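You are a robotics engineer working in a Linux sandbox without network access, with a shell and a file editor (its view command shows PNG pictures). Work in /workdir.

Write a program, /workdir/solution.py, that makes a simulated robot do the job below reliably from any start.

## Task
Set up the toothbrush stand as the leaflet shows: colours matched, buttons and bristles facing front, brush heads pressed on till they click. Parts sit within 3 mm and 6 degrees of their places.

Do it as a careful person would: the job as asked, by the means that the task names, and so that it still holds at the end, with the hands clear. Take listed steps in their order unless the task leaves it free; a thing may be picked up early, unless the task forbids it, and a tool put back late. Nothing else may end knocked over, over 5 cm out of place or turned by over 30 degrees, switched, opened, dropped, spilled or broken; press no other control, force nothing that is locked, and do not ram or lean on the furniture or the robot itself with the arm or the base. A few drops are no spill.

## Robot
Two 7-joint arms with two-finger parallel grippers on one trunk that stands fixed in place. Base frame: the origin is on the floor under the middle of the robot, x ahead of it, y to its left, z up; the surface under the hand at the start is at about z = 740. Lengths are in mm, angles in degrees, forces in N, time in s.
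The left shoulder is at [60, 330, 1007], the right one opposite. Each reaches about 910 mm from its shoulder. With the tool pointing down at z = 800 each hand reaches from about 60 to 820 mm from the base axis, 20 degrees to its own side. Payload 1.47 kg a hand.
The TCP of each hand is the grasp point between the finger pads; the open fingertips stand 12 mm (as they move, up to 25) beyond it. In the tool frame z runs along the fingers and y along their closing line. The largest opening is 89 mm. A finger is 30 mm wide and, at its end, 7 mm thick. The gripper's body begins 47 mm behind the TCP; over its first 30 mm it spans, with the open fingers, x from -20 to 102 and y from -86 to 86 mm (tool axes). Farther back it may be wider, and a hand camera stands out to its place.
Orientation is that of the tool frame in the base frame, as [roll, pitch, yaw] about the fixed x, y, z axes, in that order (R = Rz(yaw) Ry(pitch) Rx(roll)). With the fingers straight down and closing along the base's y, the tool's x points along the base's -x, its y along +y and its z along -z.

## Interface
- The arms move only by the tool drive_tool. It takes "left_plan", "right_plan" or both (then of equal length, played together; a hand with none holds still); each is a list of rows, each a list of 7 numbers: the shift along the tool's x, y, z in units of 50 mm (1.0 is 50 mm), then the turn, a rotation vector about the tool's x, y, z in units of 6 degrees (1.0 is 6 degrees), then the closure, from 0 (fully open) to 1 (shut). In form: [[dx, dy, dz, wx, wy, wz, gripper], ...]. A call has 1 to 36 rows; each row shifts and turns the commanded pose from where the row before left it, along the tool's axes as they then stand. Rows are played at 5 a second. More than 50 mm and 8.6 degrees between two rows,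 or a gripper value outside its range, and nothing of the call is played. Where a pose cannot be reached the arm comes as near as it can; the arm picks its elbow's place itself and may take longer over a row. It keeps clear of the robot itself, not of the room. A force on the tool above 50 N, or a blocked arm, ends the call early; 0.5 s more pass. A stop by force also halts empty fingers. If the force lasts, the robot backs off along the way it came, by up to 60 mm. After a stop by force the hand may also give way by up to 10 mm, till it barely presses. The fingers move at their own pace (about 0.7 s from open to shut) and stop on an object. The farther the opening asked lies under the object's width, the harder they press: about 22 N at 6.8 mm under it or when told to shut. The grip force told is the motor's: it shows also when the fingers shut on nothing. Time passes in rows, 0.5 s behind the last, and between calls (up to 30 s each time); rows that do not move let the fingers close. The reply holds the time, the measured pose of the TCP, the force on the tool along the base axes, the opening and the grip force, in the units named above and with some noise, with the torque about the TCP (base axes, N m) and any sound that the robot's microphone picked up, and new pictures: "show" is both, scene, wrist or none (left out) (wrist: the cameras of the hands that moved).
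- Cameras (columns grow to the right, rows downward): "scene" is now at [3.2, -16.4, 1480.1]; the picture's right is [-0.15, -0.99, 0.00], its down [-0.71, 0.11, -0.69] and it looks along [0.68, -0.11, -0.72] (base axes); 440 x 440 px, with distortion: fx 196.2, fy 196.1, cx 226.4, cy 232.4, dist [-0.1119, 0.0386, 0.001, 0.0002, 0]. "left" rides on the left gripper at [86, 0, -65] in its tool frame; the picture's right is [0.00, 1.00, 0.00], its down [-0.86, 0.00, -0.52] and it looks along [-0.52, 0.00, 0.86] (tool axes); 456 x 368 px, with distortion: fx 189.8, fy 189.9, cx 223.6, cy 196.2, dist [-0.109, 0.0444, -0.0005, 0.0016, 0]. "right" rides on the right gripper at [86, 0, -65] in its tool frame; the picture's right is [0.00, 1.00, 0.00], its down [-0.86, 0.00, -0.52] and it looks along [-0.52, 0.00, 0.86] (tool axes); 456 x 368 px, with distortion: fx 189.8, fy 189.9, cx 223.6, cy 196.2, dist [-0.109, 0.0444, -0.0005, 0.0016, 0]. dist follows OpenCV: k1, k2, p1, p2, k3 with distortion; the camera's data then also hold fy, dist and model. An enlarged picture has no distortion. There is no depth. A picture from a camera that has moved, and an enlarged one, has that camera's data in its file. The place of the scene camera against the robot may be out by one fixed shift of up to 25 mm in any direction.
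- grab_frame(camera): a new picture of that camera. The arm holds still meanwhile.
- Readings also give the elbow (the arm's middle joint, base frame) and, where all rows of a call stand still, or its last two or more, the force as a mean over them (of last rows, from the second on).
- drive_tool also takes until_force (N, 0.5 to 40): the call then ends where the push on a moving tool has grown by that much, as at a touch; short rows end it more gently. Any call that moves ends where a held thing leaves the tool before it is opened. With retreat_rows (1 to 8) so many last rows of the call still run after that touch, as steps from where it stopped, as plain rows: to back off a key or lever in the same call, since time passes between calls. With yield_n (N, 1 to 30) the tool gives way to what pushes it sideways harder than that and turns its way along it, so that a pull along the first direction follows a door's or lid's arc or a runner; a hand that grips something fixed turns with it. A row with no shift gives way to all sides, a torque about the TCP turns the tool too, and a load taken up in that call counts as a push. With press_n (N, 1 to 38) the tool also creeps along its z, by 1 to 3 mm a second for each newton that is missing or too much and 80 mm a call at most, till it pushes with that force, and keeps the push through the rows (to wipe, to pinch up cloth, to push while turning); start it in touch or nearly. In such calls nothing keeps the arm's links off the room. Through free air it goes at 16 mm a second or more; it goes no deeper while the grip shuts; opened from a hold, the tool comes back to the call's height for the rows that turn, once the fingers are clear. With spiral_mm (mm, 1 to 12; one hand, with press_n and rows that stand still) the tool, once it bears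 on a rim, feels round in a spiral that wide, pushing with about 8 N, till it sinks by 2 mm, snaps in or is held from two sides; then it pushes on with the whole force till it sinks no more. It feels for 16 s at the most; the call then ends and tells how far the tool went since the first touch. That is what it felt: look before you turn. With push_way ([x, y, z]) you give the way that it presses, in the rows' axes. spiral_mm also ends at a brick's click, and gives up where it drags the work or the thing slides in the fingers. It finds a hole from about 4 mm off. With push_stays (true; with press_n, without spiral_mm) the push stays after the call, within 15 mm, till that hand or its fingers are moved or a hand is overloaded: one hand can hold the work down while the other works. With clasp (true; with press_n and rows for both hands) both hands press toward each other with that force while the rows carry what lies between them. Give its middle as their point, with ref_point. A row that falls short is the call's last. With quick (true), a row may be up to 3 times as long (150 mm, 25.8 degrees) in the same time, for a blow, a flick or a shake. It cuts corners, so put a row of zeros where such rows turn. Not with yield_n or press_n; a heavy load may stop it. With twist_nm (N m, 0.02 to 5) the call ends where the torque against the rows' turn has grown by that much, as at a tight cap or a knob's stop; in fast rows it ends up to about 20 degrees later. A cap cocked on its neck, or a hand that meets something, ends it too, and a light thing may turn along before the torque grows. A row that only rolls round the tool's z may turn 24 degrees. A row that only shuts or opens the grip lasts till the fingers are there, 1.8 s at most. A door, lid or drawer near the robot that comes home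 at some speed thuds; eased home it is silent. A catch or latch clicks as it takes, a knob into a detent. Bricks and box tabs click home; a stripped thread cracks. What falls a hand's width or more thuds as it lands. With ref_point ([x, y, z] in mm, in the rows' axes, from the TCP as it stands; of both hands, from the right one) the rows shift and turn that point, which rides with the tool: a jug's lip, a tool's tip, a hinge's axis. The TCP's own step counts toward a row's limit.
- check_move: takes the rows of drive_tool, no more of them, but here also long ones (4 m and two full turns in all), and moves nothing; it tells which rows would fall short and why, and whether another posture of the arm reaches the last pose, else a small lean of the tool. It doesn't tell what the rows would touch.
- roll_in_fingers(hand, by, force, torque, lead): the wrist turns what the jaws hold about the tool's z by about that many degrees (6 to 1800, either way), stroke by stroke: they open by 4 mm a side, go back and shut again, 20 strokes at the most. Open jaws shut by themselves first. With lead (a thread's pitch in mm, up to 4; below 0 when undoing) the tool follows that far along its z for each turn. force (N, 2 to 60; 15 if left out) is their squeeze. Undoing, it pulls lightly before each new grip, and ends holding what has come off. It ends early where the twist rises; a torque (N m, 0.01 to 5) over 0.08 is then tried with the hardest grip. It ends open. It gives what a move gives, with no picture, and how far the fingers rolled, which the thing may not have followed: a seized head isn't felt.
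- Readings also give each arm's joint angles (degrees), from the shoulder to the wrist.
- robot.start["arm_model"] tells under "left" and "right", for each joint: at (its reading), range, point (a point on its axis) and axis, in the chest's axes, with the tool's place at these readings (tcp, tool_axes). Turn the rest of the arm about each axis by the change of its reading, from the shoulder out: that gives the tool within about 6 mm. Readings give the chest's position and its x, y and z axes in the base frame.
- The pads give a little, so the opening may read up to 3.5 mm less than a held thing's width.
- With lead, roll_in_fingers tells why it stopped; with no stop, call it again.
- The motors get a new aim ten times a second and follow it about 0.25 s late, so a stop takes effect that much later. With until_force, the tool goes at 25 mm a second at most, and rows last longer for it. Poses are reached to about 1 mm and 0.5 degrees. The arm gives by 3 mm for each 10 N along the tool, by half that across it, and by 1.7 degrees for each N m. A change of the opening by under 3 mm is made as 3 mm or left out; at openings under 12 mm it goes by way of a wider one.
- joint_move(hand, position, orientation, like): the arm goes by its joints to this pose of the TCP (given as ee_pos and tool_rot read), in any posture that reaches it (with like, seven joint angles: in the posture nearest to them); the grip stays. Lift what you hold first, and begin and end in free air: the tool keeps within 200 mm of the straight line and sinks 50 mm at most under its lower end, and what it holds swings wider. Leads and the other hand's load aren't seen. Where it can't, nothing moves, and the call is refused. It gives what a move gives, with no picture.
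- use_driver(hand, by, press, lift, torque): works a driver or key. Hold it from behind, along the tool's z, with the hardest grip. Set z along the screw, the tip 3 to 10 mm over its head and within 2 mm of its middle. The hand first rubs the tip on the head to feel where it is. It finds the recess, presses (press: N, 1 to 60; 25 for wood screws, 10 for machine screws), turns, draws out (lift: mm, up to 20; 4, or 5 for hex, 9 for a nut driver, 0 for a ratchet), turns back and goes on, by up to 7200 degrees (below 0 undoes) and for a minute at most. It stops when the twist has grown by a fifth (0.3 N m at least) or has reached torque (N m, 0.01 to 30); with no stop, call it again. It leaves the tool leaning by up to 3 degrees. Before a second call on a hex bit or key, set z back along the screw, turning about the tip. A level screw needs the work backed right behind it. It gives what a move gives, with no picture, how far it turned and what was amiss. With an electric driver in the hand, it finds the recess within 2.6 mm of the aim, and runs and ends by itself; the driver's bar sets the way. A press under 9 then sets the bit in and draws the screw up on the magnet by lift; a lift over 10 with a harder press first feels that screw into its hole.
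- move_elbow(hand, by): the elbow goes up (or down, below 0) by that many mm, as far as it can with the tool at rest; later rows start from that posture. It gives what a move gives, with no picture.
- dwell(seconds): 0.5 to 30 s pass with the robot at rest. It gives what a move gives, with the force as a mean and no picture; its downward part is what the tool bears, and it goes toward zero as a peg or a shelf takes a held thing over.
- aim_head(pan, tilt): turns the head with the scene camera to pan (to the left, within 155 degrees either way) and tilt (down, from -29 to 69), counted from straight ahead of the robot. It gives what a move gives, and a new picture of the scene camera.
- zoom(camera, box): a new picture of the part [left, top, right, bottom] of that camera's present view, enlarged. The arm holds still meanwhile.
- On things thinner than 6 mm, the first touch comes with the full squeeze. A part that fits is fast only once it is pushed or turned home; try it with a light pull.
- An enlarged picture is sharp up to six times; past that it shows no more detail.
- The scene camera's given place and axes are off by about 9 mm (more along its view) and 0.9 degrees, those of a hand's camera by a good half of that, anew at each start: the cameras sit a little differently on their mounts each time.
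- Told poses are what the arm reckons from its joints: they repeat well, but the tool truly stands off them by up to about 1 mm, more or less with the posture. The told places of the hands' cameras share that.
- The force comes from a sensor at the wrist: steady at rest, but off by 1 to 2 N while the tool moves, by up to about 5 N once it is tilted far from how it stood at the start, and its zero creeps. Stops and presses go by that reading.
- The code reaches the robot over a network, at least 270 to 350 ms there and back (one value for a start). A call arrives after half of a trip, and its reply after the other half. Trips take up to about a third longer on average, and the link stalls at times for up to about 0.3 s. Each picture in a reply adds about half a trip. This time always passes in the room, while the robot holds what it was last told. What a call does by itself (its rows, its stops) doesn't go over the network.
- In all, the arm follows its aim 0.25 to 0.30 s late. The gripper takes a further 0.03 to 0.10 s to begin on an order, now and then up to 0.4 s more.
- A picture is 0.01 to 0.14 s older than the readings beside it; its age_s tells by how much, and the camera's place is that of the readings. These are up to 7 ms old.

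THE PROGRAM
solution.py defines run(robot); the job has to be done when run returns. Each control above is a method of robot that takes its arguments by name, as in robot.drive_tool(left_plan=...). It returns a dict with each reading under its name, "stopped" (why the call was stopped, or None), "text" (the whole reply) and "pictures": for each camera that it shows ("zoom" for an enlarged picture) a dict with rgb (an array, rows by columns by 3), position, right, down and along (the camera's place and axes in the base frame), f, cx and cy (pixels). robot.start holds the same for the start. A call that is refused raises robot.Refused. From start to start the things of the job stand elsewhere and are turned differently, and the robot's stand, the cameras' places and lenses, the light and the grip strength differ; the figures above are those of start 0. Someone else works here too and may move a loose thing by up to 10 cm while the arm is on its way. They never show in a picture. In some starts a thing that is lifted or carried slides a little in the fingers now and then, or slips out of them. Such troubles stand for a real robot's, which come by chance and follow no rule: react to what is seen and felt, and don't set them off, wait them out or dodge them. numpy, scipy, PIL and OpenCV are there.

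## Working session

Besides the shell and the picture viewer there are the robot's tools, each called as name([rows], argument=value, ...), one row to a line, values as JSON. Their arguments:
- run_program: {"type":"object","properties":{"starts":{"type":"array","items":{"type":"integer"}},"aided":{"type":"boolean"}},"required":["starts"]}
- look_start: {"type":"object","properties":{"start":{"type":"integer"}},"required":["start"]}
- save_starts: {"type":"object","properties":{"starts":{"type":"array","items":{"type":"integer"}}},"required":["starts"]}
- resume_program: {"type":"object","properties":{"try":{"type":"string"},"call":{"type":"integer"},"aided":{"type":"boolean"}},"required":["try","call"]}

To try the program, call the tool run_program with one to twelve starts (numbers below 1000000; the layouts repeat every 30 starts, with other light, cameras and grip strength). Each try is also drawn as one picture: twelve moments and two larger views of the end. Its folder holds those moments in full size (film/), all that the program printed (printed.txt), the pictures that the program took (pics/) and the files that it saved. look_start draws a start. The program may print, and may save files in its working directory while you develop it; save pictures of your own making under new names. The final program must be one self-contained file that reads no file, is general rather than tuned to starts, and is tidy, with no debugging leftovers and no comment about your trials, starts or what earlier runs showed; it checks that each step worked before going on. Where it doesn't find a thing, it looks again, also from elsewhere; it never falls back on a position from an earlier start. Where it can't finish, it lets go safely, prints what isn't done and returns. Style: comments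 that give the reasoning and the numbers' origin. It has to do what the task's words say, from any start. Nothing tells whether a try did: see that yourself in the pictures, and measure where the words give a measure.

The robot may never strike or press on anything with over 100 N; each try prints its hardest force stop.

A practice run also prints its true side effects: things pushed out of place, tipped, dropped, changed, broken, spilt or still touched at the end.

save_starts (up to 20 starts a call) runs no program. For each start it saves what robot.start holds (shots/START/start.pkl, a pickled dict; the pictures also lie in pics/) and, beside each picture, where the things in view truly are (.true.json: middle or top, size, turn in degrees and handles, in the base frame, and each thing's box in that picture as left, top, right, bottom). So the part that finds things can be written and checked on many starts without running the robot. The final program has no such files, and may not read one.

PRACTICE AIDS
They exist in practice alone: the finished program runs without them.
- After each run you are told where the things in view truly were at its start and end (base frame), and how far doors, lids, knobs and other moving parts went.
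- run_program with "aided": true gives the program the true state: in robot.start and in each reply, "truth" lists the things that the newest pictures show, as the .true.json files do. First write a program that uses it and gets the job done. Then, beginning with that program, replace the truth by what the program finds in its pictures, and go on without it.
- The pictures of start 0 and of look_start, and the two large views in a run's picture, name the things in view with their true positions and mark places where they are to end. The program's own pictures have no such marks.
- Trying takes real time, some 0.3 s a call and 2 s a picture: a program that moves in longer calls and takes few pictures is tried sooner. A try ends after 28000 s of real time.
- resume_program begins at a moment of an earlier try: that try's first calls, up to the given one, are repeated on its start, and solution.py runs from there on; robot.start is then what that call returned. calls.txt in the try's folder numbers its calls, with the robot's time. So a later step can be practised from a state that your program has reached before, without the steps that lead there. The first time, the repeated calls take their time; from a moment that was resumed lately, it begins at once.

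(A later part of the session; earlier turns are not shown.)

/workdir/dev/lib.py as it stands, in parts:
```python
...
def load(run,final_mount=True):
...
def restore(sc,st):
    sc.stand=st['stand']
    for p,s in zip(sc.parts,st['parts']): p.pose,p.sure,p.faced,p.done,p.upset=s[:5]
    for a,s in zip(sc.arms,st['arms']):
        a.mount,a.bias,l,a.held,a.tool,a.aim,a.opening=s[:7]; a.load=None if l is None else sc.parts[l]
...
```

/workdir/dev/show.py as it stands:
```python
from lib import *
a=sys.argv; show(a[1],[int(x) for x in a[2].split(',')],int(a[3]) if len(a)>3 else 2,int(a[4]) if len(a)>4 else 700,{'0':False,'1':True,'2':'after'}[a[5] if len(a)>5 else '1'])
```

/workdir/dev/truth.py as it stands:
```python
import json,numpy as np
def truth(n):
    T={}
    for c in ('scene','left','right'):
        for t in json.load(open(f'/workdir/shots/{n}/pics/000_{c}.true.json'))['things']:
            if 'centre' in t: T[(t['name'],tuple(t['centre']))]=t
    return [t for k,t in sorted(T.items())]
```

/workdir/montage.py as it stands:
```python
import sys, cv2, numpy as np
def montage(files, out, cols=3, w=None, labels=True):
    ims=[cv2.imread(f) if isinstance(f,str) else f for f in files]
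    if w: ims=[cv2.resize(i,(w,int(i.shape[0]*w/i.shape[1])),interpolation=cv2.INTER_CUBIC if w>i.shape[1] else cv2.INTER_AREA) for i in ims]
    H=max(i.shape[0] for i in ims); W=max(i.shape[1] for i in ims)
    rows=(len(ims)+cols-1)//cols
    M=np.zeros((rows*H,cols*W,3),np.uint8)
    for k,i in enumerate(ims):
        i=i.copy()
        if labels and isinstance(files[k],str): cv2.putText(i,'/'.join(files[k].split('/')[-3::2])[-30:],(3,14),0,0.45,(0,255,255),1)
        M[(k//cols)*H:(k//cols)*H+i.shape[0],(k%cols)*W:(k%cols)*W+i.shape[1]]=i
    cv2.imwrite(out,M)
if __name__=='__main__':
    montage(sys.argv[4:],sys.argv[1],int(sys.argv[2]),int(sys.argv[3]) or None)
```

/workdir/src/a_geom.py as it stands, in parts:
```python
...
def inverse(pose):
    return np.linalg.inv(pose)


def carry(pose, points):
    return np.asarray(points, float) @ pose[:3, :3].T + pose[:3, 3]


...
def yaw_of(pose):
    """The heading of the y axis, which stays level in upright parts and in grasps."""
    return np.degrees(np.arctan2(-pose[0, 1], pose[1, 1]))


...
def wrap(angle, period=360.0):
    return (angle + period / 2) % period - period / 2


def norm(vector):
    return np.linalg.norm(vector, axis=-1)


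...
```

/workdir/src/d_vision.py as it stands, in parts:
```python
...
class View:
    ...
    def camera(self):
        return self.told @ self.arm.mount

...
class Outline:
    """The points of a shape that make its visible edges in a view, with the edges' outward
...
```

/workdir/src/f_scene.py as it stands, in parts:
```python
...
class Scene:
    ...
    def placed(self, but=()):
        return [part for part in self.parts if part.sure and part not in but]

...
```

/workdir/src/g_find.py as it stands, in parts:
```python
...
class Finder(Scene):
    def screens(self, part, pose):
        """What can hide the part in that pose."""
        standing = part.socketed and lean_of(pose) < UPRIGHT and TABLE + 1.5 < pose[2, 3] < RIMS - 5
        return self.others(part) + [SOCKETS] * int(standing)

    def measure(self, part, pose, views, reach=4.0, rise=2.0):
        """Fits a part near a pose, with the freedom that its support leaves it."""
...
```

```bash
cd /workdir; cut -c1-200 runs/016_start3/log.txt | grep -n -A11 "> click" | sed -n 13,40p; grep -n "install green hood" runs/016_start3/log.txt;  cut -c1-200 runs/016_start3/log.txt | sed -n '/install green hood/,/install pink hood/p' | head -75
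```

```text
--
87:    > click left
88-      # 334 t 610.3 drive l 36 {'until_force': 8} [424.1 115.5 975.5] F [0.  0.2 0.6] w 10.9 stopped in row 23  
89-      # 335 t 616.2 drive l 26 {'until_force': 14} [424.6 115.2 970.4] F [0.4 0.1 0.6] w 10.9 stopped in row 25  heard: snap
90-      # 336 t 620.6 drive l 18 {'until_force': 20} [426.1 114.6 970.3] F [-0.9  0.4 15.8] w 10.9  
91-      # 337 t 625.0 drive l 18 {'until_force': 26} [426.8 112.5 969.8] F [-1.   1.1 31.4] w 10.9  
92-      # 338 t 629.5 drive l 18 {'until_force': 32} [426.2 115.4 965.3] F [-0.1 -0.2 38. ] w 10.9  
93-  > release left
94-    # 339 t 631.9 drive l 2  [426.4 115.2 965.8] F [-0.2  0.  -0.2] w 24.3  
95-    # 340 t 633.3 drive l 3  [419.7 119.5 982.2] F [ 0.   0.  -0.6] w 24.3  
96-  < release RAISED Setback('the arm fell short')
97-  > recover pink handle's brush head
98-< install None  cpu 4.9
--
136:    > click left
137-      # 359 t 665.3 drive l 36 {'until_force': 8} [425.7 186.7 976.2] F [-0.1  0.   0.5] w 11.2 stopped in row 21  
138-      # 360 t 670.8 drive l 27 {'until_force': 14} [425.9 186.7 970.9] F [-0.2 -0.4  0.4] w 11.2 stopped in row 23  heard: snap
139-      # 361 t 675.2 drive l 18 {'until_force': 20} [427.9 186.  970.9] F [-1.8  0.2 17.8] w 11.2  
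140-      # 362 t 679.9 drive l 19 {'until_force': 26} [427.3 185.  970.2] F [-1.2  1.3 34.5] w 10.9  
141-      # 363 t 684.3 drive l 18 {'until_force': 32} [424.8 186.3 956.5] F [ 0.3 -0.5 27.2] w 10.9  
142-  > release left
143-    # 364 t 686.2 drive l 2  [424.8 186.2 956. ] F [-0.1 -0.1 -0.3] w 25.3  
144-    # 365 t 687.7 drive l 3  [419.9 188.6 980.4] F [ 0.   0.1 -0.6] w 25.3  
145-  < release RAISED Setback('the arm fell short')
146-  > recover blue handle's brush head
147-> install green hood
147:> install green hood
> install green hood
  > at_home green hood
  < at_home False off seat [ -44.56  441.51 -202.15   -0.01    0.    179.41] | off home [ -44.56  441.51 -202.15   -0.01    0.    179.41] 
  > plan green hood
  < plan (left,[  0.     0.    32.99  -0.   180.    -0.  ],[422.69  43.87 946.5   -0.01  -0.   179.89])  
  > approach left green hood
    # 368 t 691.3 drive l 10  [378.9 485.3 992.1] F [ 0.  -0.2 -0.2] w 30.4  
    > all_in_place left
      view 9 call 369
    < all_in_place True  
    # 371 t 694.3 drive l 7  [379.3 485.1 810.7] F [0.  0.3 0. ] w 30.4  
    view 10 call 372
    > confirm green hood
      fit [ 2.04 -1.03 -0.37 -0.   -0.    0.71] 0.98
    < confirm True pose [ 376.98  486.53  743.99    0.01   -0.   -179.99] yaw -180.0 mine-true [0.98 0.53 0.39] dyaw -180.0 tilt 0 
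    > ground green hood
    < ground None pose [ 376.99  486.53  744.      0.01    0.   -179.98] yaw -180.0 mine-true [0.99 0.53 0.4 ] dyaw -180.0 tilt 0 
  < approach True  
  > pick left green hood
    # 373 t 695.8 drive l 1  [377.1 485.8 806. ] F [ 0.   0.  -0.3] w 30.4  
    # 374 t 698.2 drive l 8 {'until_force': 4} [377.3 486.3 776.1] F [-0.2  0.  -0.3] w 30.4  
    # 375 t 699.7 drive l 2  [377.3 486.3 776.2] F [-0.2  0.  -0.3] w 16.3  
  < pick None held [  -0.14   -0.06   32.2     0.13 -179.7    -0.32] 
  # 377 t 707.8 drive l 22  [ 423.9   43.7 1014.1] F [-0.2 -0.1 -0.4] w 16.3  
  > insert left green hood
    > aim_at_seat left green hood
      view 11 call 378
      > in_hand left
        fit [ 0.32 -0.01  1.59 -0.02 -0.08  0.01] 0.95
      < in_hand None held [  -0.48   -0.06   30.61    0.12 -179.77   -0.35] mine-true [ 1.34 -0.32 -0.11] dyaw 179.0 tilt 0 
      fit [-2.69  0.74  0.02  0.03  0.02  0.01] 0.53
    < aim_at_seat [423.29  43.93 977.11 179.78  -0.06  -0.35]  
    # 379 t 709.5 drive l 2  [ 423.6   43.8 1007.9] F [ 0.   0.  -0.3] w 16.3  
    # 380 t 710.5 drive l 1  [ 423.5   43.8 1005.3] F [ 0.   0.1 -0.3] w 16.3  
    # 381 t 711.5 drive l 1  [ 423.6   43.7 1002.3] F [-0.3  0.1 -0.5] w 16.3  
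    # 382 t 713.3 drive l 28 {'until_force': 3.0} [ 424.    43.2 1001. ] F [-0.3 -0.1  0.2] w 16.3 stopped in row 5  
    # 383 t 714.5 drive l 2  [ 423.    43.7 1012. ] F [-0.2 -0.1 -0.4] w 16.3  
    # 384 t 715.5 drive l 1  [ 422.9   44.4 1008. ] F [-0.3  0.  -0.2] w 16.3  
    # 385 t 716.5 drive l 1  [ 423.4   43.5 1005.1] F [-0.2  0.1 -0.2] w 16.3  
    # 386 t 717.6 drive l 1  [ 423.6   43.5 1002.3] F [ 0.   0.1 -0.4] w 16.3  
    # 387 t 719.2 drive l 28 {'until_force': 3.0} [ 423.7   43.6 1001. ] F [-0.2  0.   0.2] w 16.3 stopped in row 4  
    # 388 t 720.4 drive l 2  [ 423.4   43.9 1012.1] F [-0.1  0.  -0.3] w 16.3  
  < insert RAISED Setback('it does not go in')
  > recover green hood
    > set_down left
      # 390 t 723.8 drive l 10  [291.7 115.9 792.6] F [-0.1 -0.3 -0.1] w 16.3  
      view 12 call 391
      > in_hand left
      < in_hand None held [  -0.67   -0.06   31.16    0.11 -179.82   -0.35] mine-true [ 0.9  -0.18 -0.15] dyaw 179.9 tilt 1 
      # 392 t 725.5 drive l 2  [292.6 116.  780.9] F [-0.1  0.  -0.2] w 16.3  
      # 393 t 728.9 drive l 14 {'until_force': 2.5} [293.1 115.6 771. ] F [-0.2 -0.1 -0.3] w 16.3 stopped in row 13  
      > release left
        # 394 t 730.3 drive l 2  [293.1 115.6 771. ] F [-0.1  0.  -0.4] w 32.3  
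        # 395 t 731.7 drive l 3  [292.5 115.8 807.4] F [-0.2  0.2 -0.6] w 32.3  
        view 13 call 396
        > confirm green hood
          fit [ 0.32 -1.2  -0.43  0.   -0.   -0.1 ] 1.00
        < confirm True pose [291.89 116.7  739.42   0.     0.   179.93] yaw 179.9 mine-true [ 0.9   1.7  -0.18] dyaw 179.9 tilt 0 
    # 397 t 735.0 drive l 10  [292.2 116.3 945.4] F [-0.2 -0.1 -0.6] w 32.3  
< install None  cpu 3.4
> install pink hood
```

```bash
cd /workdir/dev; python3 show.py 016 10,11,13,15,19 3 460 1; ls ../tmp | head -50; ls ../runs/003*/ ../runs/003*/pics | head -40
```

```text
h.png
hs.png
m004.png
m005.png
m006.png
m007.png
sc.png
t.png
tleft.png
tright.png
../runs/003_start4/:
calls.txt
film
film.png
pics
printed.txt
solution.py

../runs/003_start4/pics:
000_left.json
000_left.png
000_right.json
000_right.png
000_scene.json
000_scene.png
003_scene.json
003_scene.png
004_zoom.json
004_zoom.png
005_zoom.json
005_zoom.png
006_zoom.json
006_zoom.png
007_zoom.json
007_zoom.png
010_right.json
010_right.png
011_zoom.json
011_zoom.png
012_zoom.json
012_zoom.png
013_zoom.json
013_zoom.png
014_zoom.json
014_zoom.png
015_zoom.json
015_zoom.pngTraceback (most recent call last):
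  File "/workdir/dev/show.py", line 2, in <module>
    a=sys.argv; show(a[1],[int(x) for x in a[2].split(',')],int(a[3]) if len(a)>3 else 2,int(a[4]) if len(a)>4 else 700,{'0':False,'1':True,'2':'after'}[a[5] if len(a)>5 else '1'])
                ~~~~^^^^^^^^^^^^^^^^^^^^^^^^^^^^^^^^^^^^^^^^^^^^^^^^^^^^^^^^^^^^^^^^^^^^^^^^^^^^^^^^^^^^^^^^^^^^^^^^^^^^^^^^^^^^^^^^^^^^^^^^^^^^^^^^^^^^^^^^^^^^^^^^^^^^^^^^^^^^^^^^
  File "/workdir/dev/lib.py", line 41, in show
    sc,V,d=load(run); ims=[]
           ~~~~^^^^^
  File "/workdir/dev/lib.py", line 26, in load
    d=pickle.load(open(glob.glob(f'/workdir/runs/{run}/rec.pkl')[0],'rb'))
                       ~~~~~~~~~~~~~~~~~~~~~~~~~~~~~~~~~~~~~~~~~^^^
IndexError: list index out of range
```

View /workdir/tmp/t.png

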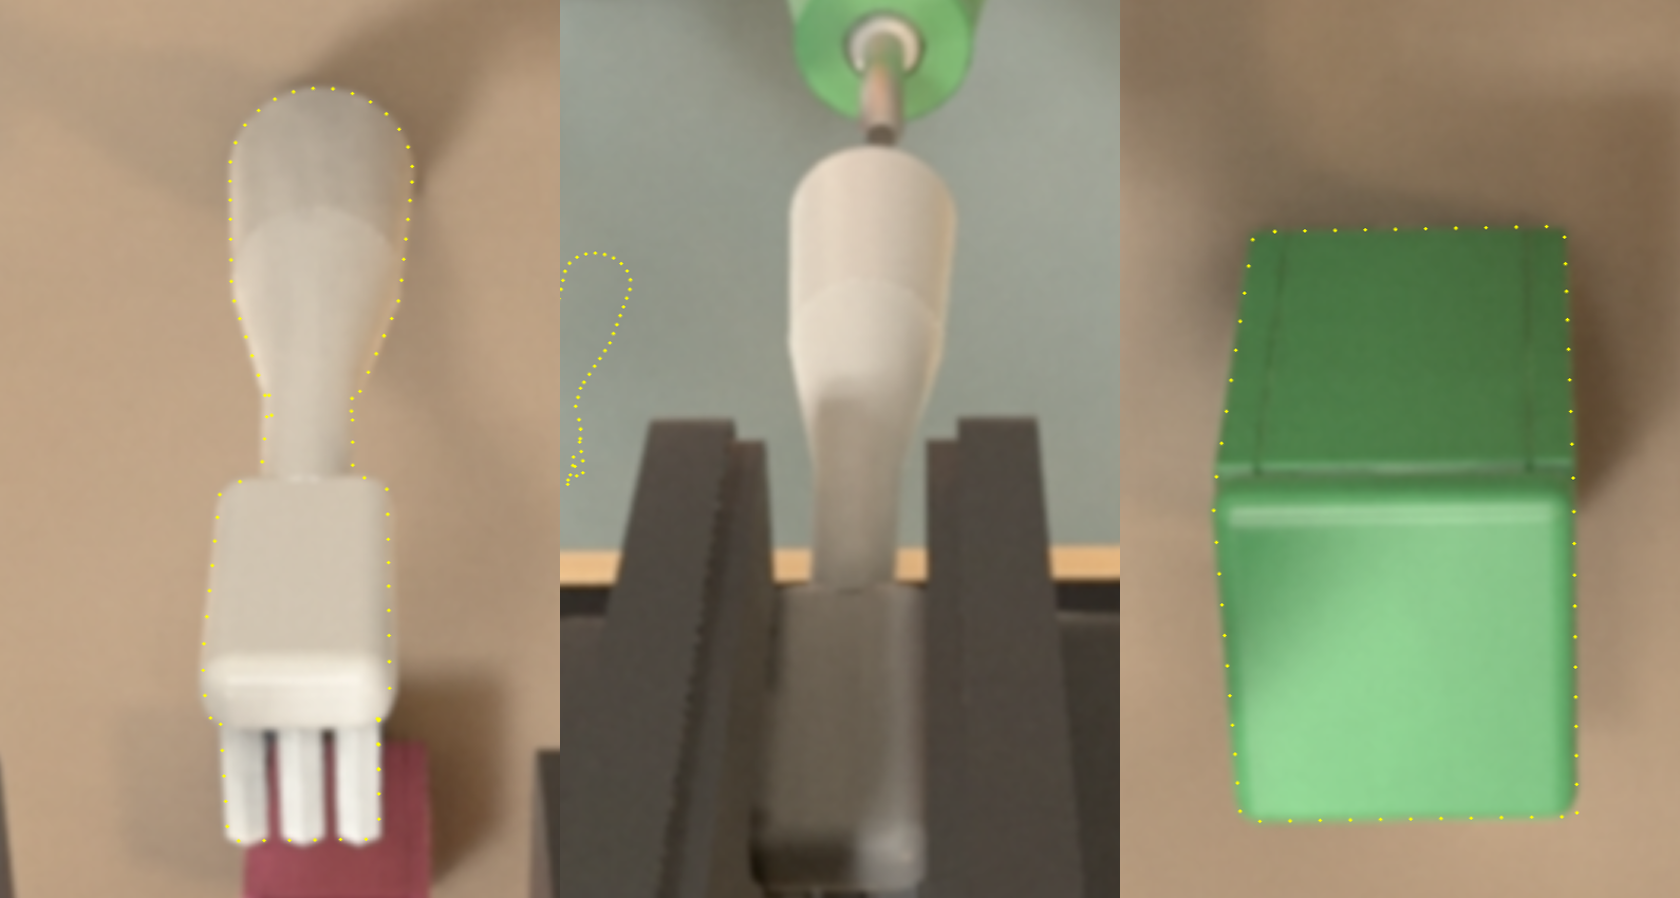

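```bash
cd /workdir/dev; sed -i "s#runs/{run}/rec.pkl#runs/{run}*/rec.pkl#" lib.py; python3 show.py 016 11,13,16 3 460 1; cat lib.py
```

```text
import glob,sys,pickle,time
sys.path.insert(0,'/workdir'); sys.path.insert(0,'/workdir/dev')
for _p in sorted(glob.glob('/workdir/src/*.py')): exec(compile(open(_p).read(),_p,'exec'))
from montage import montage
from truth import truth
np.set_printoptions(suppress=True,precision=2,linewidth=200)
class FakeArm:
    def __init__(s,side): s.side=side; s.mount=np.eye(4); s.bias=np.eye(4)
    read=Arm.read
def old_views(run,arms):
    out=[]
    for s in pickle.load(open(f'/workdir/runs/{run}_start4/shots.pkl','rb')):
        a=arms[s['hand']]; a.read(s['r']); v=View(s['pic'],a); v.tag=s['tag']; out.append(v)
    return out
def draw(view,items,others=(),k=2,text=''):
    im=cv2.resize((np.clip(view.rgb,0,1)**.75*255).astype(np.uint8)[...,::-1].copy(),None,fx=k,fy=k,interpolation=cv2.INTER_CUBIC)
    for pieces,pose in items:
        o=Outline(pieces,pose,view,others)
        for p in view.pixels(o.points,o.local): cv2.circle(im,tuple(np.round(((p+.5)*k-.5)*16).astype(int)),16,(0,255,255),-1,cv2.LINE_AA,4)
    cv2.putText(im,text,(3,18),0,.6,(255,255,0),2)
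    return im
def six(p): return np.r_[p[:3,3],rotation_of(p)]
class FakeRobot:
    def __init__(s,n=4): s.start=pickle.load(open(f'/workdir/shots/{n}/start.pkl','rb'))
def load(run,final_mount=True):
    d=pickle.load(open(glob.glob(f'/workdir/runs/{run}*/rec.pkl')[0],'rb'))
    sc=Scene(FakeRobot()) if 'Job' not in globals() else Job(FakeRobot())
    arms={a.side:a for a in sc.arms}; V=[]
    for h in arms: arms[h].mount=d['mounts'][h]
    sc.stand=d['stand']
    for r in d['views']:
        a=arms[r['side']]; a.tool=r['tool']; a.bias=r.get('bias',np.eye(4)); a.opening=r['opening']
        v=View({**r['pic'],'rgb':cv2.imdecode(r['pic']['rgb'],1)},a); v.n=len(V); V.append(v)
    return sc,V,d
def restore(sc,st):
    sc.stand=st['stand']
    for p,s in zip(sc.parts,st['parts']): p.pose,p.sure,p.faced,p.done,p.upset=s[:5]
    for a,s in zip(sc.arms,st['arms']):
        a.mount,a.bias,l,a.held,a.tool,a.aim,a.opening=s[:7]; a.load=None if l is None else sc.parts[l]
def show(run,ns,cols=2,width=700,overlay=True,out='tmp/t.png'):
    sc,V,d=load(run); ims=[]
    for n in ns:
        v=V[n]; st=d['views'][n]['state']
        nxt=d['views'][n+1]['state'] if n+1<len(V) else d['final']
        restore(sc,nxt if overlay=='after' else st)
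        for a in sc.arms: a.mount=d['mounts'][a.side]
        items=[(p.pieces,p.pose) for p in sc.placed()]+[(sc.top,sc.stand)]
        if v.arm.load: items.append((v.arm.load.pieces,v.tool@v.arm.held))
        im=draw(v,items if overlay else [],[([STAND_BODY],sc.stand)],k=2,text=''); f=f'/tmp/v{n}.png'; cv2.imwrite(f,im); ims.append(f)
    import subprocess; subprocess.run(['python3','/workdir/montage.py','/workdir/'+out,str(cols),str(width)]+ims)
```

View /workdir/tmp/t.png

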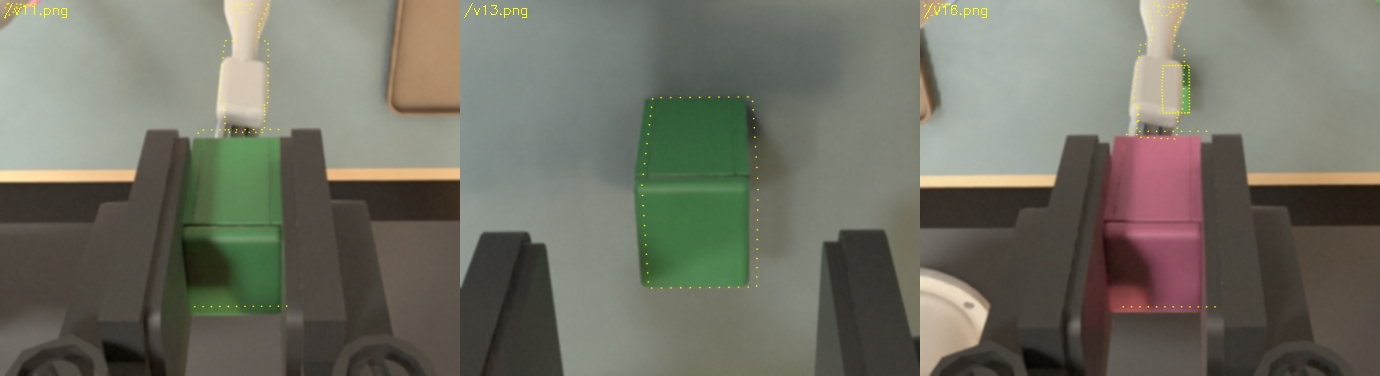

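```bash
cd /workdir/dev; cat > t4.py <<'E'
import sys
from lib import *
d=pickle.load(open(glob.glob(f'/workdir/runs/{sys.argv[1]}*/rec.pkl')[0],'rb'))
keys=sys.argv[2].split(',')
for n,v in enumerate(d['views']):
    if len(sys.argv)>3 and not int(sys.argv[3])<=n<=int(sys.argv[4]): continue
    print(n,v['call'],' | '.join('%s %s y%s t%s'%(t['name'][-6:],t.get('centre'),t.get('yaw'),t.get('tilt')) for t in v['truth'] if any(k in t['name'] for k in keys) and 'centre' in t and t['centre'][2]>825))
E
python3 t4.py 016 handle,head 0 14; python3 - <<'E'
import pickle
d=pickle.load(open('/workdir/runs/016_start3/rec.pkl','rb'))
print(d['views'][2]['truth'][:3])
E
```

```text
0 294 handle [426.0, 187.0, 840.0] y-93.0 t0 | handle [427.0, 115.0, 840.0] y-96.0 t0 | handle [426.0, 43.0, 840.0] y-95.0 t0
1 297 handle [426.0, 187.0, 840.0] y-93.0 t0 | handle [427.0, 115.0, 840.0] y-96.0 t0 | handle [426.0, 43.0, 840.0] y-95.0 t0
2 303 handle [426.0, 187.0, 840.0] y-93.0 t0 | handle [427.0, 115.0, 840.0] y-96.0 t0 | handle [426.0, 43.0, 840.0] y-95.0 t0 | h head [424.0, 44.0, 964.0] y-90.0 t1
3 319 handle [426.0, 187.0, 840.0] y-93.0 t0 | handle [427.0, 115.0, 840.0] y-96.0 t0 | handle [426.0, 43.0, 840.0] y-94.0 t0 | h head [424.0, 43.0, 934.0] y-91.0 t1
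4 322 handle [426.0, 187.0, 840.0] y-93.0 t0 | handle [427.0, 115.0, 840.0] y-96.0 t0 | handle [426.0, 43.0, 840.0] y-94.0 t0 | h head [424.0, 43.0, 934.0] y-91.0 t1
5 328 handle [426.0, 187.0, 840.0] y-93.0 t0 | handle [427.0, 115.0, 840.0] y-96.0 t0 | handle [426.0, 43.0, 840.0] y-94.0 t0 | h head [425.0, 116.0, 966.0] y-95.0 t1 | h head [424.0, 43.0, 934.0] y-91.0 t1
6 344 handle [426.0, 187.0, 840.0] y-93.0 t0 | handle [426.0, 115.0, 840.0] y-96.0 t0 | handle [426.0, 43.0, 840.0] y-94.0 t0 | h head [424.0, 115.0, 934.0] y-94.0 t0 | h head [424.0, 43.0, 934.0] y-91.0 t0
7 347 handle [426.0, 187.0, 840.0] y-93.0 t0 | handle [426.0, 115.0, 840.0] y-96.0 t0 | handle [426.0, 43.0, 840.0] y-94.0 t0 | h head [424.0, 115.0, 934.0] y-94.0 t0 | h head [424.0, 43.0, 934.0] y-91.0 t0
8 353 handle [426.0, 187.0, 840.0] y-93.0 t0 | handle [426.0, 115.0, 840.0] y-96.0 t0 | handle [426.0, 43.0, 840.0] y-94.0 t0 | h head [423.0, 188.0, 964.0] y-89.0 t0 | h head [424.0, 115.0, 934.0] y-94.0 t0 | h head [424.0, 43.0, 934.0] y-91.0 t0
9 369 handle [427.0, 187.0, 840.0] y-105.0 t0 | handle [426.0, 115.0, 840.0] y-105.0 t0 | handle [426.0, 43.0, 840.0] y-105.0 t0 | h head [425.0, 187.0, 934.0] y-103.0 t0 | h head [424.0, 116.0, 934.0] y-103.0 t0 | h head [424.0, 44.0, 934.0] y-102.0 t0
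10 372 handle [427.0, 187.0, 840.0] y-105.0 t0 | handle [426.0, 115.0, 840.0] y-105.0 t0 | handle [426.0, 43.0, 840.0] y-105.0 t0 | h head [425.0, 188.0, 934.0] y-103.0 t0 | h head [424.0, 116.0, 934.0] y-103.0 t0 | h head [424.0, 43.0, 934.0] y-102.0 t0
11 378 handle [427.0, 187.0, 840.0] y-105.0 t0 | handle [426.0, 115.0, 840.0] y-105.0 t0 | handle [426.0, 43.0, 840.0] y-105.0 t0 | h head [425.0, 188.0, 934.0] y-103.0 t0 | h head [424.0, 116.0, 934.0] y-103.0 t0 | h head [424.0, 43.0, 934.0] y-102.0 t0
12 391 handle [427.0, 187.0, 840.0] y-105.0 t0 | handle [426.0, 115.0, 840.0] y-105.0 t0 | handle [426.0, 43.0, 840.0] y-105.0 t0 | h head [425.0, 188.0, 934.0] y-103.0 t0 | h head [424.0, 116.0, 934.0] y-103.0 t0 | h head [424.0, 43.0, 934.0] y-101.0 t0
13 396 handle [427.0, 187.0, 840.0] y-105.0 t0 | handle [426.0, 115.0, 840.0] y-105.0 t0 | handle [426.0, 43.0, 840.0] y-105.0 t0 | h head [425.0, 188.0, 934.0] y-103.0 t0 | h head [424.0, 116.0, 934.0] y-103.0 t0 | h head [424.0, 43.0, 934.0] y-101.0 t0
14 401 handle [427.0, 187.0, 840.0] y-105.0 t0 | handle [426.0, 115.0, 840.0] y-105.0 t0 | handle [426.0, 43.0, 840.0] y-105.0 t0 | h head [425.0, 188.0, 934.0] y-103.0 t0 | h head [424.0, 116.0, 934.0] y-103.0 t0 | h head [424.0, 43.0, 934.0] y-101.0 t0
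[{'name': 'toothbrush handle', 'centre': [426.0, 187.0, 840.0], 'size': [27.0, 27.0, 154.0], 'yaw': -93.0, 'tilt': 0, 'foot_top_z': [763.0, 917.0]}, {'name': 'name ring', 'centre': [427.0, 188.0, 896.0], 'size': [17.0, 17.0, 5.0], 'yaw': -101.0, 'tilt': 0, 'foot_top_z': [893.0, 898.0]}, {'name': 'bristle hood', 'centre': [400.0, 434.0, 756.0], 'size': [16.0, 19.0, 25.0], 'yaw': 51.0, 'tilt': 0, 'foot_top_z': [744.0, 769.0]}]
```

```bash
cd /workdir/dev; python3 - <<'E'
import pickle
d=pickle.load(open('/workdir/runs/016_start3/rec.pkl','rb'))
for n,v in enumerate(d['views']):
    print(n,v['call'],' | '.join('%s %s y%s'%(t['name'][-5:],int(t['centre'][1]),int(t['yaw'])) for t in v['truth'] if 'centre' in t and any(k in t['name'] for k in ('ring','timer','beaker','tube','handle','pan'))))
E
cut -c1-200 ../runs/016_start3/log.txt | sed -n '122,150p'; grep -n "" ../runs/016_start3/calls.txt | sed -n '355,372p' | cut -c1-200
```

```text
0 294 andle 187 y-93 |  ring 188 y-101 | andle 115 y-96 |  ring 115 y-155 | andle 43 y-95 |  ring 44 y-148 | p pan 115 y-91 |  tube 201 y-90 | timer 141 y-82 | eaker 61 y-60
1 297 andle 187 y-93 |  ring 188 y-101 | andle 115 y-96 |  ring 115 y-155 | andle 43 y-95 |  ring 44 y-148 | p pan 115 y-91 |  tube 201 y-90 | timer 141 y-82 | eaker 61 y-60
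2 303 andle 187 y-93 |  ring 188 y-101 | andle 115 y-96 |  ring 115 y-155 | andle 43 y-95 |  ring 44 y-148 | p pan 115 y-91 |  tube 201 y-90 | timer 141 y-82 | eaker 61 y-60
3 319 andle 187 y-93 |  ring 188 y-101 | andle 115 y-96 |  ring 115 y-155 | andle 43 y-94 |  ring 43 y-148 | p pan 115 y-91 |  tube 201 y-90 | timer 141 y-82 | eaker 61 y-60
4 322 andle 187 y-93 |  ring 188 y-101 | andle 115 y-96 |  ring 115 y-155 | andle 43 y-94 |  ring 43 y-148 | p pan 115 y-91 |  tube 201 y-90 | timer 141 y-82 | eaker 61 y-60
5 328 andle 187 y-93 |  ring 188 y-101 | andle 115 y-96 |  ring 115 y-155 | andle 43 y-94 |  ring 43 y-148 | p pan 115 y-91 |  tube 201 y-90 | timer 141 y-82 | eaker 61 y-60
6 344 andle 187 y-93 |  ring 188 y-101 | andle 115 y-96 |  ring 114 y-154 | andle 43 y-94 |  ring 43 y-148 | p pan 115 y-91 |  tube 201 y-90 | timer 141 y-82 | eaker 61 y-60
7 347 andle 187 y-93 |  ring 188 y-101 | andle 115 y-96 |  ring 114 y-154 | andle 43 y-94 |  ring 43 y-148 | p pan 115 y-91 |  tube 201 y-90 | timer 141 y-82 | eaker 61 y-60
8 353 andle 187 y-93 |  ring 188 y-101 | andle 115 y-96 |  ring 114 y-154 | andle 43 y-94 |  ring 43 y-148 | p pan 115 y-91 |  tube 201 y-90 | timer 141 y-82 | eaker 61 y-60
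9 369 andle 187 y-105 |  ring 186 y-128 | andle 115 y-105 |  ring 115 y-163 | andle 43 y-105 |  ring 43 y-159 | p pan 115 y-91 |  tube 201 y-89 | timer 141 y-76 | eaker 61 y-60
10 372 andle 187 y-105 |  ring 187 y-128 | andle 115 y-105 |  ring 115 y-163 | andle 43 y-105 |  ring 43 y-159 | p pan 115 y-91 |  tube 201 y-89 | timer 141 y-76 | eaker 61 y-60
11 378 andle 187 y-105 |  ring 187 y-128 | andle 115 y-105 |  ring 115 y-163 | andle 43 y-105 |  ring 43 y-159 | p pan 115 y-91 |  tube 201 y-89 | timer 141 y-76 | eaker 61 y-60
12 391 andle 187 y-105 |  ring 187 y-128 | andle 115 y-105 |  ring 115 y-163 | andle 43 y-105 |  ring 43 y-159 | p pan 115 y-91 |  tube 201 y-89 | timer 141 y-76 | eaker 61 y-60
13 396 andle 187 y-105 |  ring 187 y-128 | andle 115 y-105 |  ring 115 y-163 | andle 43 y-105 |  ring 43 y-159 | p pan 115 y-91 |  tube 201 y-89 | timer 141 y-76 | eaker 61 y-60
14 401 andle 187 y-105 |  ring 187 y-128 | andle 115 y-105 |  ring 115 y-163 | andle 43 y-105 |  ring 43 y-159 | p pan 115 y-91 |  tube 201 y-89 | timer 141 y-76 | eaker 61 y-60
15 404 andle 187 y-105 |  ring 187 y-128 | andle 115 y-105 |  ring 115 y-163 | andle 43 y-105 |  ring 43 y-159 | p pan 115 y-91 |  tube 201 y-89 | timer 141 y-76 | eaker 61 y-60
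16 410 andle 187 y-105 |  ring 187 y-128 | andle 115 y-105 |  ring 115 y-163 | andle 43 y-105 |  ring 43 y-159 | p pan 115 y-91 |  tube 201 y-89 | timer 141 y-76 | eaker 61 y-60
17 424 andle 187 y-105 |  ring 187 y-128 | andle 115 y-105 |  ring 115 y-163 | andle 42 y-105 |  ring 41 y-159 | p pan 115 y-91 |  tube 201 y-89 | timer 141 y-76 | eaker 61 y-60
18 429 andle 187 y-105 |  ring 187 y-128 | andle 115 y-105 |  ring 115 y-163 | andle 42 y-101 |  ring 42 y-155 | p pan 115 y-91 |  tube 201 y-89 | timer 141 y-76 | eaker 61 y-60
19 434 andle 187 y-105 |  ring 187 y-128 | andle 115 y-105 |  ring 115 y-163 | andle 43 y-101 |  ring 43 y-155 | p pan 115 y-91 |  tube 201 y-89 | timer 141 y-76 | eaker 61 y-60
20 437 andle 187 y-105 |  ring 187 y-128 | andle 115 y-105 |  ring 115 y-163 | andle 43 y-101 |  ring 43 y-155 | p pan 115 y-91 |  tube 201 y-89 | timer 141 y-76 | eaker 61 y-60
21 443 andle 187 y-105 |  ring 187 y-128 | andle 115 y-105 |  ring 115 y-163 | andle 43 y-101 |  ring 43 y-155 | p pan 115 y-91 |  tube 201 y-89 | timer 141 y-76 | eaker 61 y-60
22 458 andle 188 y-110 |  ring 190 y-133 | andle 115 y-105 |  ring 115 y-163 | andle 43 y-101 |  ring 43 y-155 | p pan 115 y-91 |  tube 201 y-89 | timer 141 y-76 | eaker 61 y-60
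23 463 andle 188 y-110 |  ring 189 y-133 | andle 115 y-105 |  ring 115 y-163 | andle 43 y-101 |  ring 43 y-155 | p pan 115 y-91 |  tube 201 y-89 | timer 141 y-76 | eaker 61 y-60
  # 352 t 652.1 drive l 12  [ 425.   187.8 1001.2] F [-0.1  0.  -0.4] w 11.2  
  > insert left blue handle's brush head
    > aim_at_seat left blue handle's brush head
      view 8 call 353
      > in_hand left
        fit [ 0.13  1.1  -0.33 -0.12 -0.06  0.01] 0.90
      < in_hand None held [  1.68  -1.02  72.92 179.8   -0.36  -0.25] mine-true [1.61 1.2  0.18] dyaw -1.4 tilt 0 
      fit [-0.9  -0.81  0.   -0.09  0.01  0.  ] 0.71
    < aim_at_seat [ 424.97  186.45  970.24 -179.46    1.12    0.45]  
    # 354 t 653.6 drive l 1  [425.  185.9 997.7] F [-0.2  0.  -0.2] w 11.2  
    # 355 t 654.7 drive l 1  [424.8 186.1 994.6] F [ 0.  -0.1 -0.2] w 11.2  
    # 356 t 655.7 drive l 1  [425.2 186.9 991. ] F [ 0.1  0.1 -0.5] w 11.2  
    # 357 t 658.8 drive l 24 {'until_force': 3.0} [425.6 186.4 983.3] F [-0.1  0.1 -0.1] w 11.2 stopped in row 11  
    # 358 t 660.3 drive l 16 {'until_force': 3.0} [426.2 186.4 983.2] F [-0.1  0.2  0. ] w 11.2 stopped in row 4  
    > click left
      # 359 t 665.3 drive l 36 {'until_force': 8} [425.7 186.7 976.2] F [-0.1  0.   0.5] w 11.2 stopped in row 21  
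      # 360 t 670.8 drive l 27 {'until_force': 14} [425.9 186.7 970.9] F [-0.2 -0.4  0.4] w 11.2 stopped in row 23  heard: snap
      # 361 t 675.2 drive l 18 {'until_force': 20} [427.9 186.  970.9] F [-1.8  0.2 17.8] w 11.2  
      # 362 t 679.9 drive l 19 {'until_force': 26} [427.3 185.  970.2] F [-1.2  1.3 34.5] w 10.9  
      # 363 t 684.3 drive l 18 {'until_force': 32} [424.8 186.3 956.5] F [ 0.3 -0.5 27.2] w 10.9  
  > release left
    # 364 t 686.2 drive l 2  [424.8 186.2 956. ] F [-0.1 -0.1 -0.3] w 25.3  
    # 365 t 687.7 drive l 3  [419.9 188.6 980.4] F [ 0.   0.1 -0.6] w 25.3  
  < release RAISED Setback('the arm fell short')
  > recover blue handle's brush head
> install green hood
  > at_home green hood
  < at_home False off seat [ -44.56  441.51 -202.15   -0.01    0.    179.41] | off home [ -44.56  441.51 -202.15   -0.01    0.    179.41] 
  > plan green hood
355:355 654.7 s drive_tool
356:356 655.7 s drive_tool
357:357 658.8 s drive_tool
358:358 660.3 s drive_tool
359:359 665.3 s drive_tool
360:360 670.8 s drive_tool
361:361 675.2 s drive_tool
362:362 679.9 s drive_tool
363:363 684.3 s drive_tool
364:364 686.2 s drive_tool
365:365 687.7 s drive_tool
366:366 688.0 s check_move
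367:367 688.4 s check_move
368:368 691.3 s drive_tool
369:369 691.5 s zoom
370:370 692.1 s check_move
371:371 694.3 s drive_tool
372:372 694.6 s zoom
```

```bash
cd /workdir/dev; python3 - <<'E'
from truth import truth
for n in range(15):
    T=truth(n)
    T=T if isinstance(T,list) else list(T.values())
    def ys(k): return [int(t['yaw']) for t in T if k in t['name']]
    print(n,'ring',ys('ring'),'hood',ys('hood'),'head',ys('head'),'handle',ys('handle'),'pan',ys('pan'),[t['centre'][:2] for t in T if 'pan' in t['name']],'tube',ys('tube'), 'tilts',[t['name'][-5:] for t in T if t.get('tilt',0)>3])
E
cat ../build.py ../edit.py
```

```text
0 ring [-89, -89, -89] hood [112, -89, 101] head [-89, -89, -89] handle [-59, -114, -74] pan [-90] [[484.0, -325.0]] tube [-144] tilts []
1 ring [-85, -85, -85] hood [-85, -146, 51] head [-85, -85, -85] handle [-55, -110, -70] pan [-83] [[357.0, -338.0]] tube [63] tilts []
2 ring [-91, -91, -91] hood [-91, -13, 76] head [-91, -91, -91] handle [-76, -116, -61] pan [-93] [[373.0, -317.0]] tube [-131] tilts []
3 ring [-90, -90, -90] hood [-90, -90, 51] head [-90, -90, -90] handle [-75, -115, -60] pan [-90] [[334.0, -175.0]] tube [-90] tilts []
4 ring [-90, -90, -90] hood [-90, -55, -2] head [-90, -90, -90] handle [-75, -115, -60] pan [-90] [[334.0, -325.0]] tube [-90] tilts []
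5 ring [-90, -90, -90] hood [-90, -90, 113] head [-90, -90, -90] handle [-75, -115, -60] pan [-83] [[424.0, -234.0]] tube [-83] tilts []
6 ring [-90, -90, -90] hood [-90, -131, 104] head [-90, -90, -90] handle [-75, -115, -60] pan [-96] [[430.0, -214.0]] tube [-96] tilts []
7 ring [-90, -90, -90] hood [-90, -78, 57] head [-90, -90, -90] handle [-75, -115, -60] pan [-89] [[382.0, -178.0]] tube [-89] tilts []
8 ring [-90, -90, -90] hood [-90, -90, -14] head [-90, -90, -90] handle [-75, -115, -60] pan [-93] [[360.0, -272.0]] tube [152] tilts []
9 ring [-90, -90, -90] hood [-90, 66, -171] head [-90, -90, -90] handle [-75, -115, -60] pan [-90] [[384.0, -275.0]] tube [-16] tilts []
10 ring [-90, -90, -90] hood [-90, -90, -68] head [-90, -90, -90] handle [-75, -115, -60] pan [-87] [[400.0, -373.0]] tube [-134] tilts []
11 ring [-90, -90, -90] hood [42, -90, 59] head [-90, -90, -90] handle [-75, -115, -60] pan [-94] [[310.0, -218.0]] tube [-117] tilts []
12 ring [-90, -90, -90] hood [125, -90, -154] head [-90, -90, -90] handle [-75, -115, -60] pan [-94] [[377.0, -264.0]] tube [77] tilts []
13 ring [-90, -90, -90] hood [-90, -90, -11] head [-90, -90, -90] handle [-75, -115, -60] pan [-90] [[434.0, -325.0]] tube [104] tilts []
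14 ring [-90, -90, -90] hood [-90, -90, 136] head [-90, -90, -90] handle [-75, -115, -60] pan [-96] [[364.0, -212.0]] tube [-96] tilts []
import sys,glob
parts=sorted(glob.glob('/workdir/src/*.py'))+['/workdir/'+a for a in sys.argv[1:]]
open('/workdir/solution.py','w').write('\n\n\n'.join(open(p).read().strip('\n') for p in parts)+'\n')
def sub(f,a,b,c=1):
    f='/workdir/'+f; s=open(f).read(); assert a in s,(f,a); open(f,'w').write(s.replace(a,b,c))
def between(f,a,b,new):
    f='/workdir/'+f; s=open(f).read(); i=s.index(a); j=s.index(b,i) if b else len(s); open(f,'w').write(s[:i]+new+s[j:])
```

```bash
cd /workdir/dev; cat > t5.py <<'E'
import sys
from lib import *
sc,V,d=load(sys.argv[1])
for v in V:
    r=d['views'][v.n]; restore(sc,r['state'])
    for a in sc.arms: a.mount=d['mounts'][a.side]
    for p in sc.placed():
        if not isinstance(p,Handle): continue
        o=Outline(p.pieces,p.pose,v,sc.screens(p,p.pose))
        nw=(o.colours=='white').sum()
        if len(o.points)<.6*o.whole or nw<45: continue
        c=carry(p.pose,p.middle); ts=[t for t in r['truth'] if 'handle' in t['name'] and 'centre' in t]
        if not ts: continue
        t=min(ts,key=lambda t:norm(np.array(t['centre'])-c))
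        pose,f=sc.measure(p,p.pose,[v])
        eye=carry(inverse(p.pose),v.camera[:3,3])
        print(v.n,p.name[:5],'seated' if c[2]>830 else 'tray  ','az %4.0f d %3.0f h %3.0f'%(np.degrees(np.arctan2(-eye[1],-eye[0])),norm(eye[:2]),eye[2]),'f %4.0f'%v.f,'n',nw,'before %.1f after %.1f found %.2f'%(wrap(yaw_of(p.pose)-t['yaw']-90),wrap(yaw_of(pose)-t['yaw']-90),f))
E
python3 t5.py 015 | head -60
```

```text
37 green tray   az   16 d  79 h 258 f  642 n 48 before 0.2 after -0.7 found 0.97
39 green seated az   16 d  80 h 258 f  639 n 48 before 4.9 after -0.2 found 0.80
41 pink  tray   az   27 d  90 h 249 f  568 n 54 before 1.3 after 0.2 found 0.97
43 pink  seated az   27 d  88 h 248 f  570 n 54 before 5.9 after -1.6 found 0.84
```

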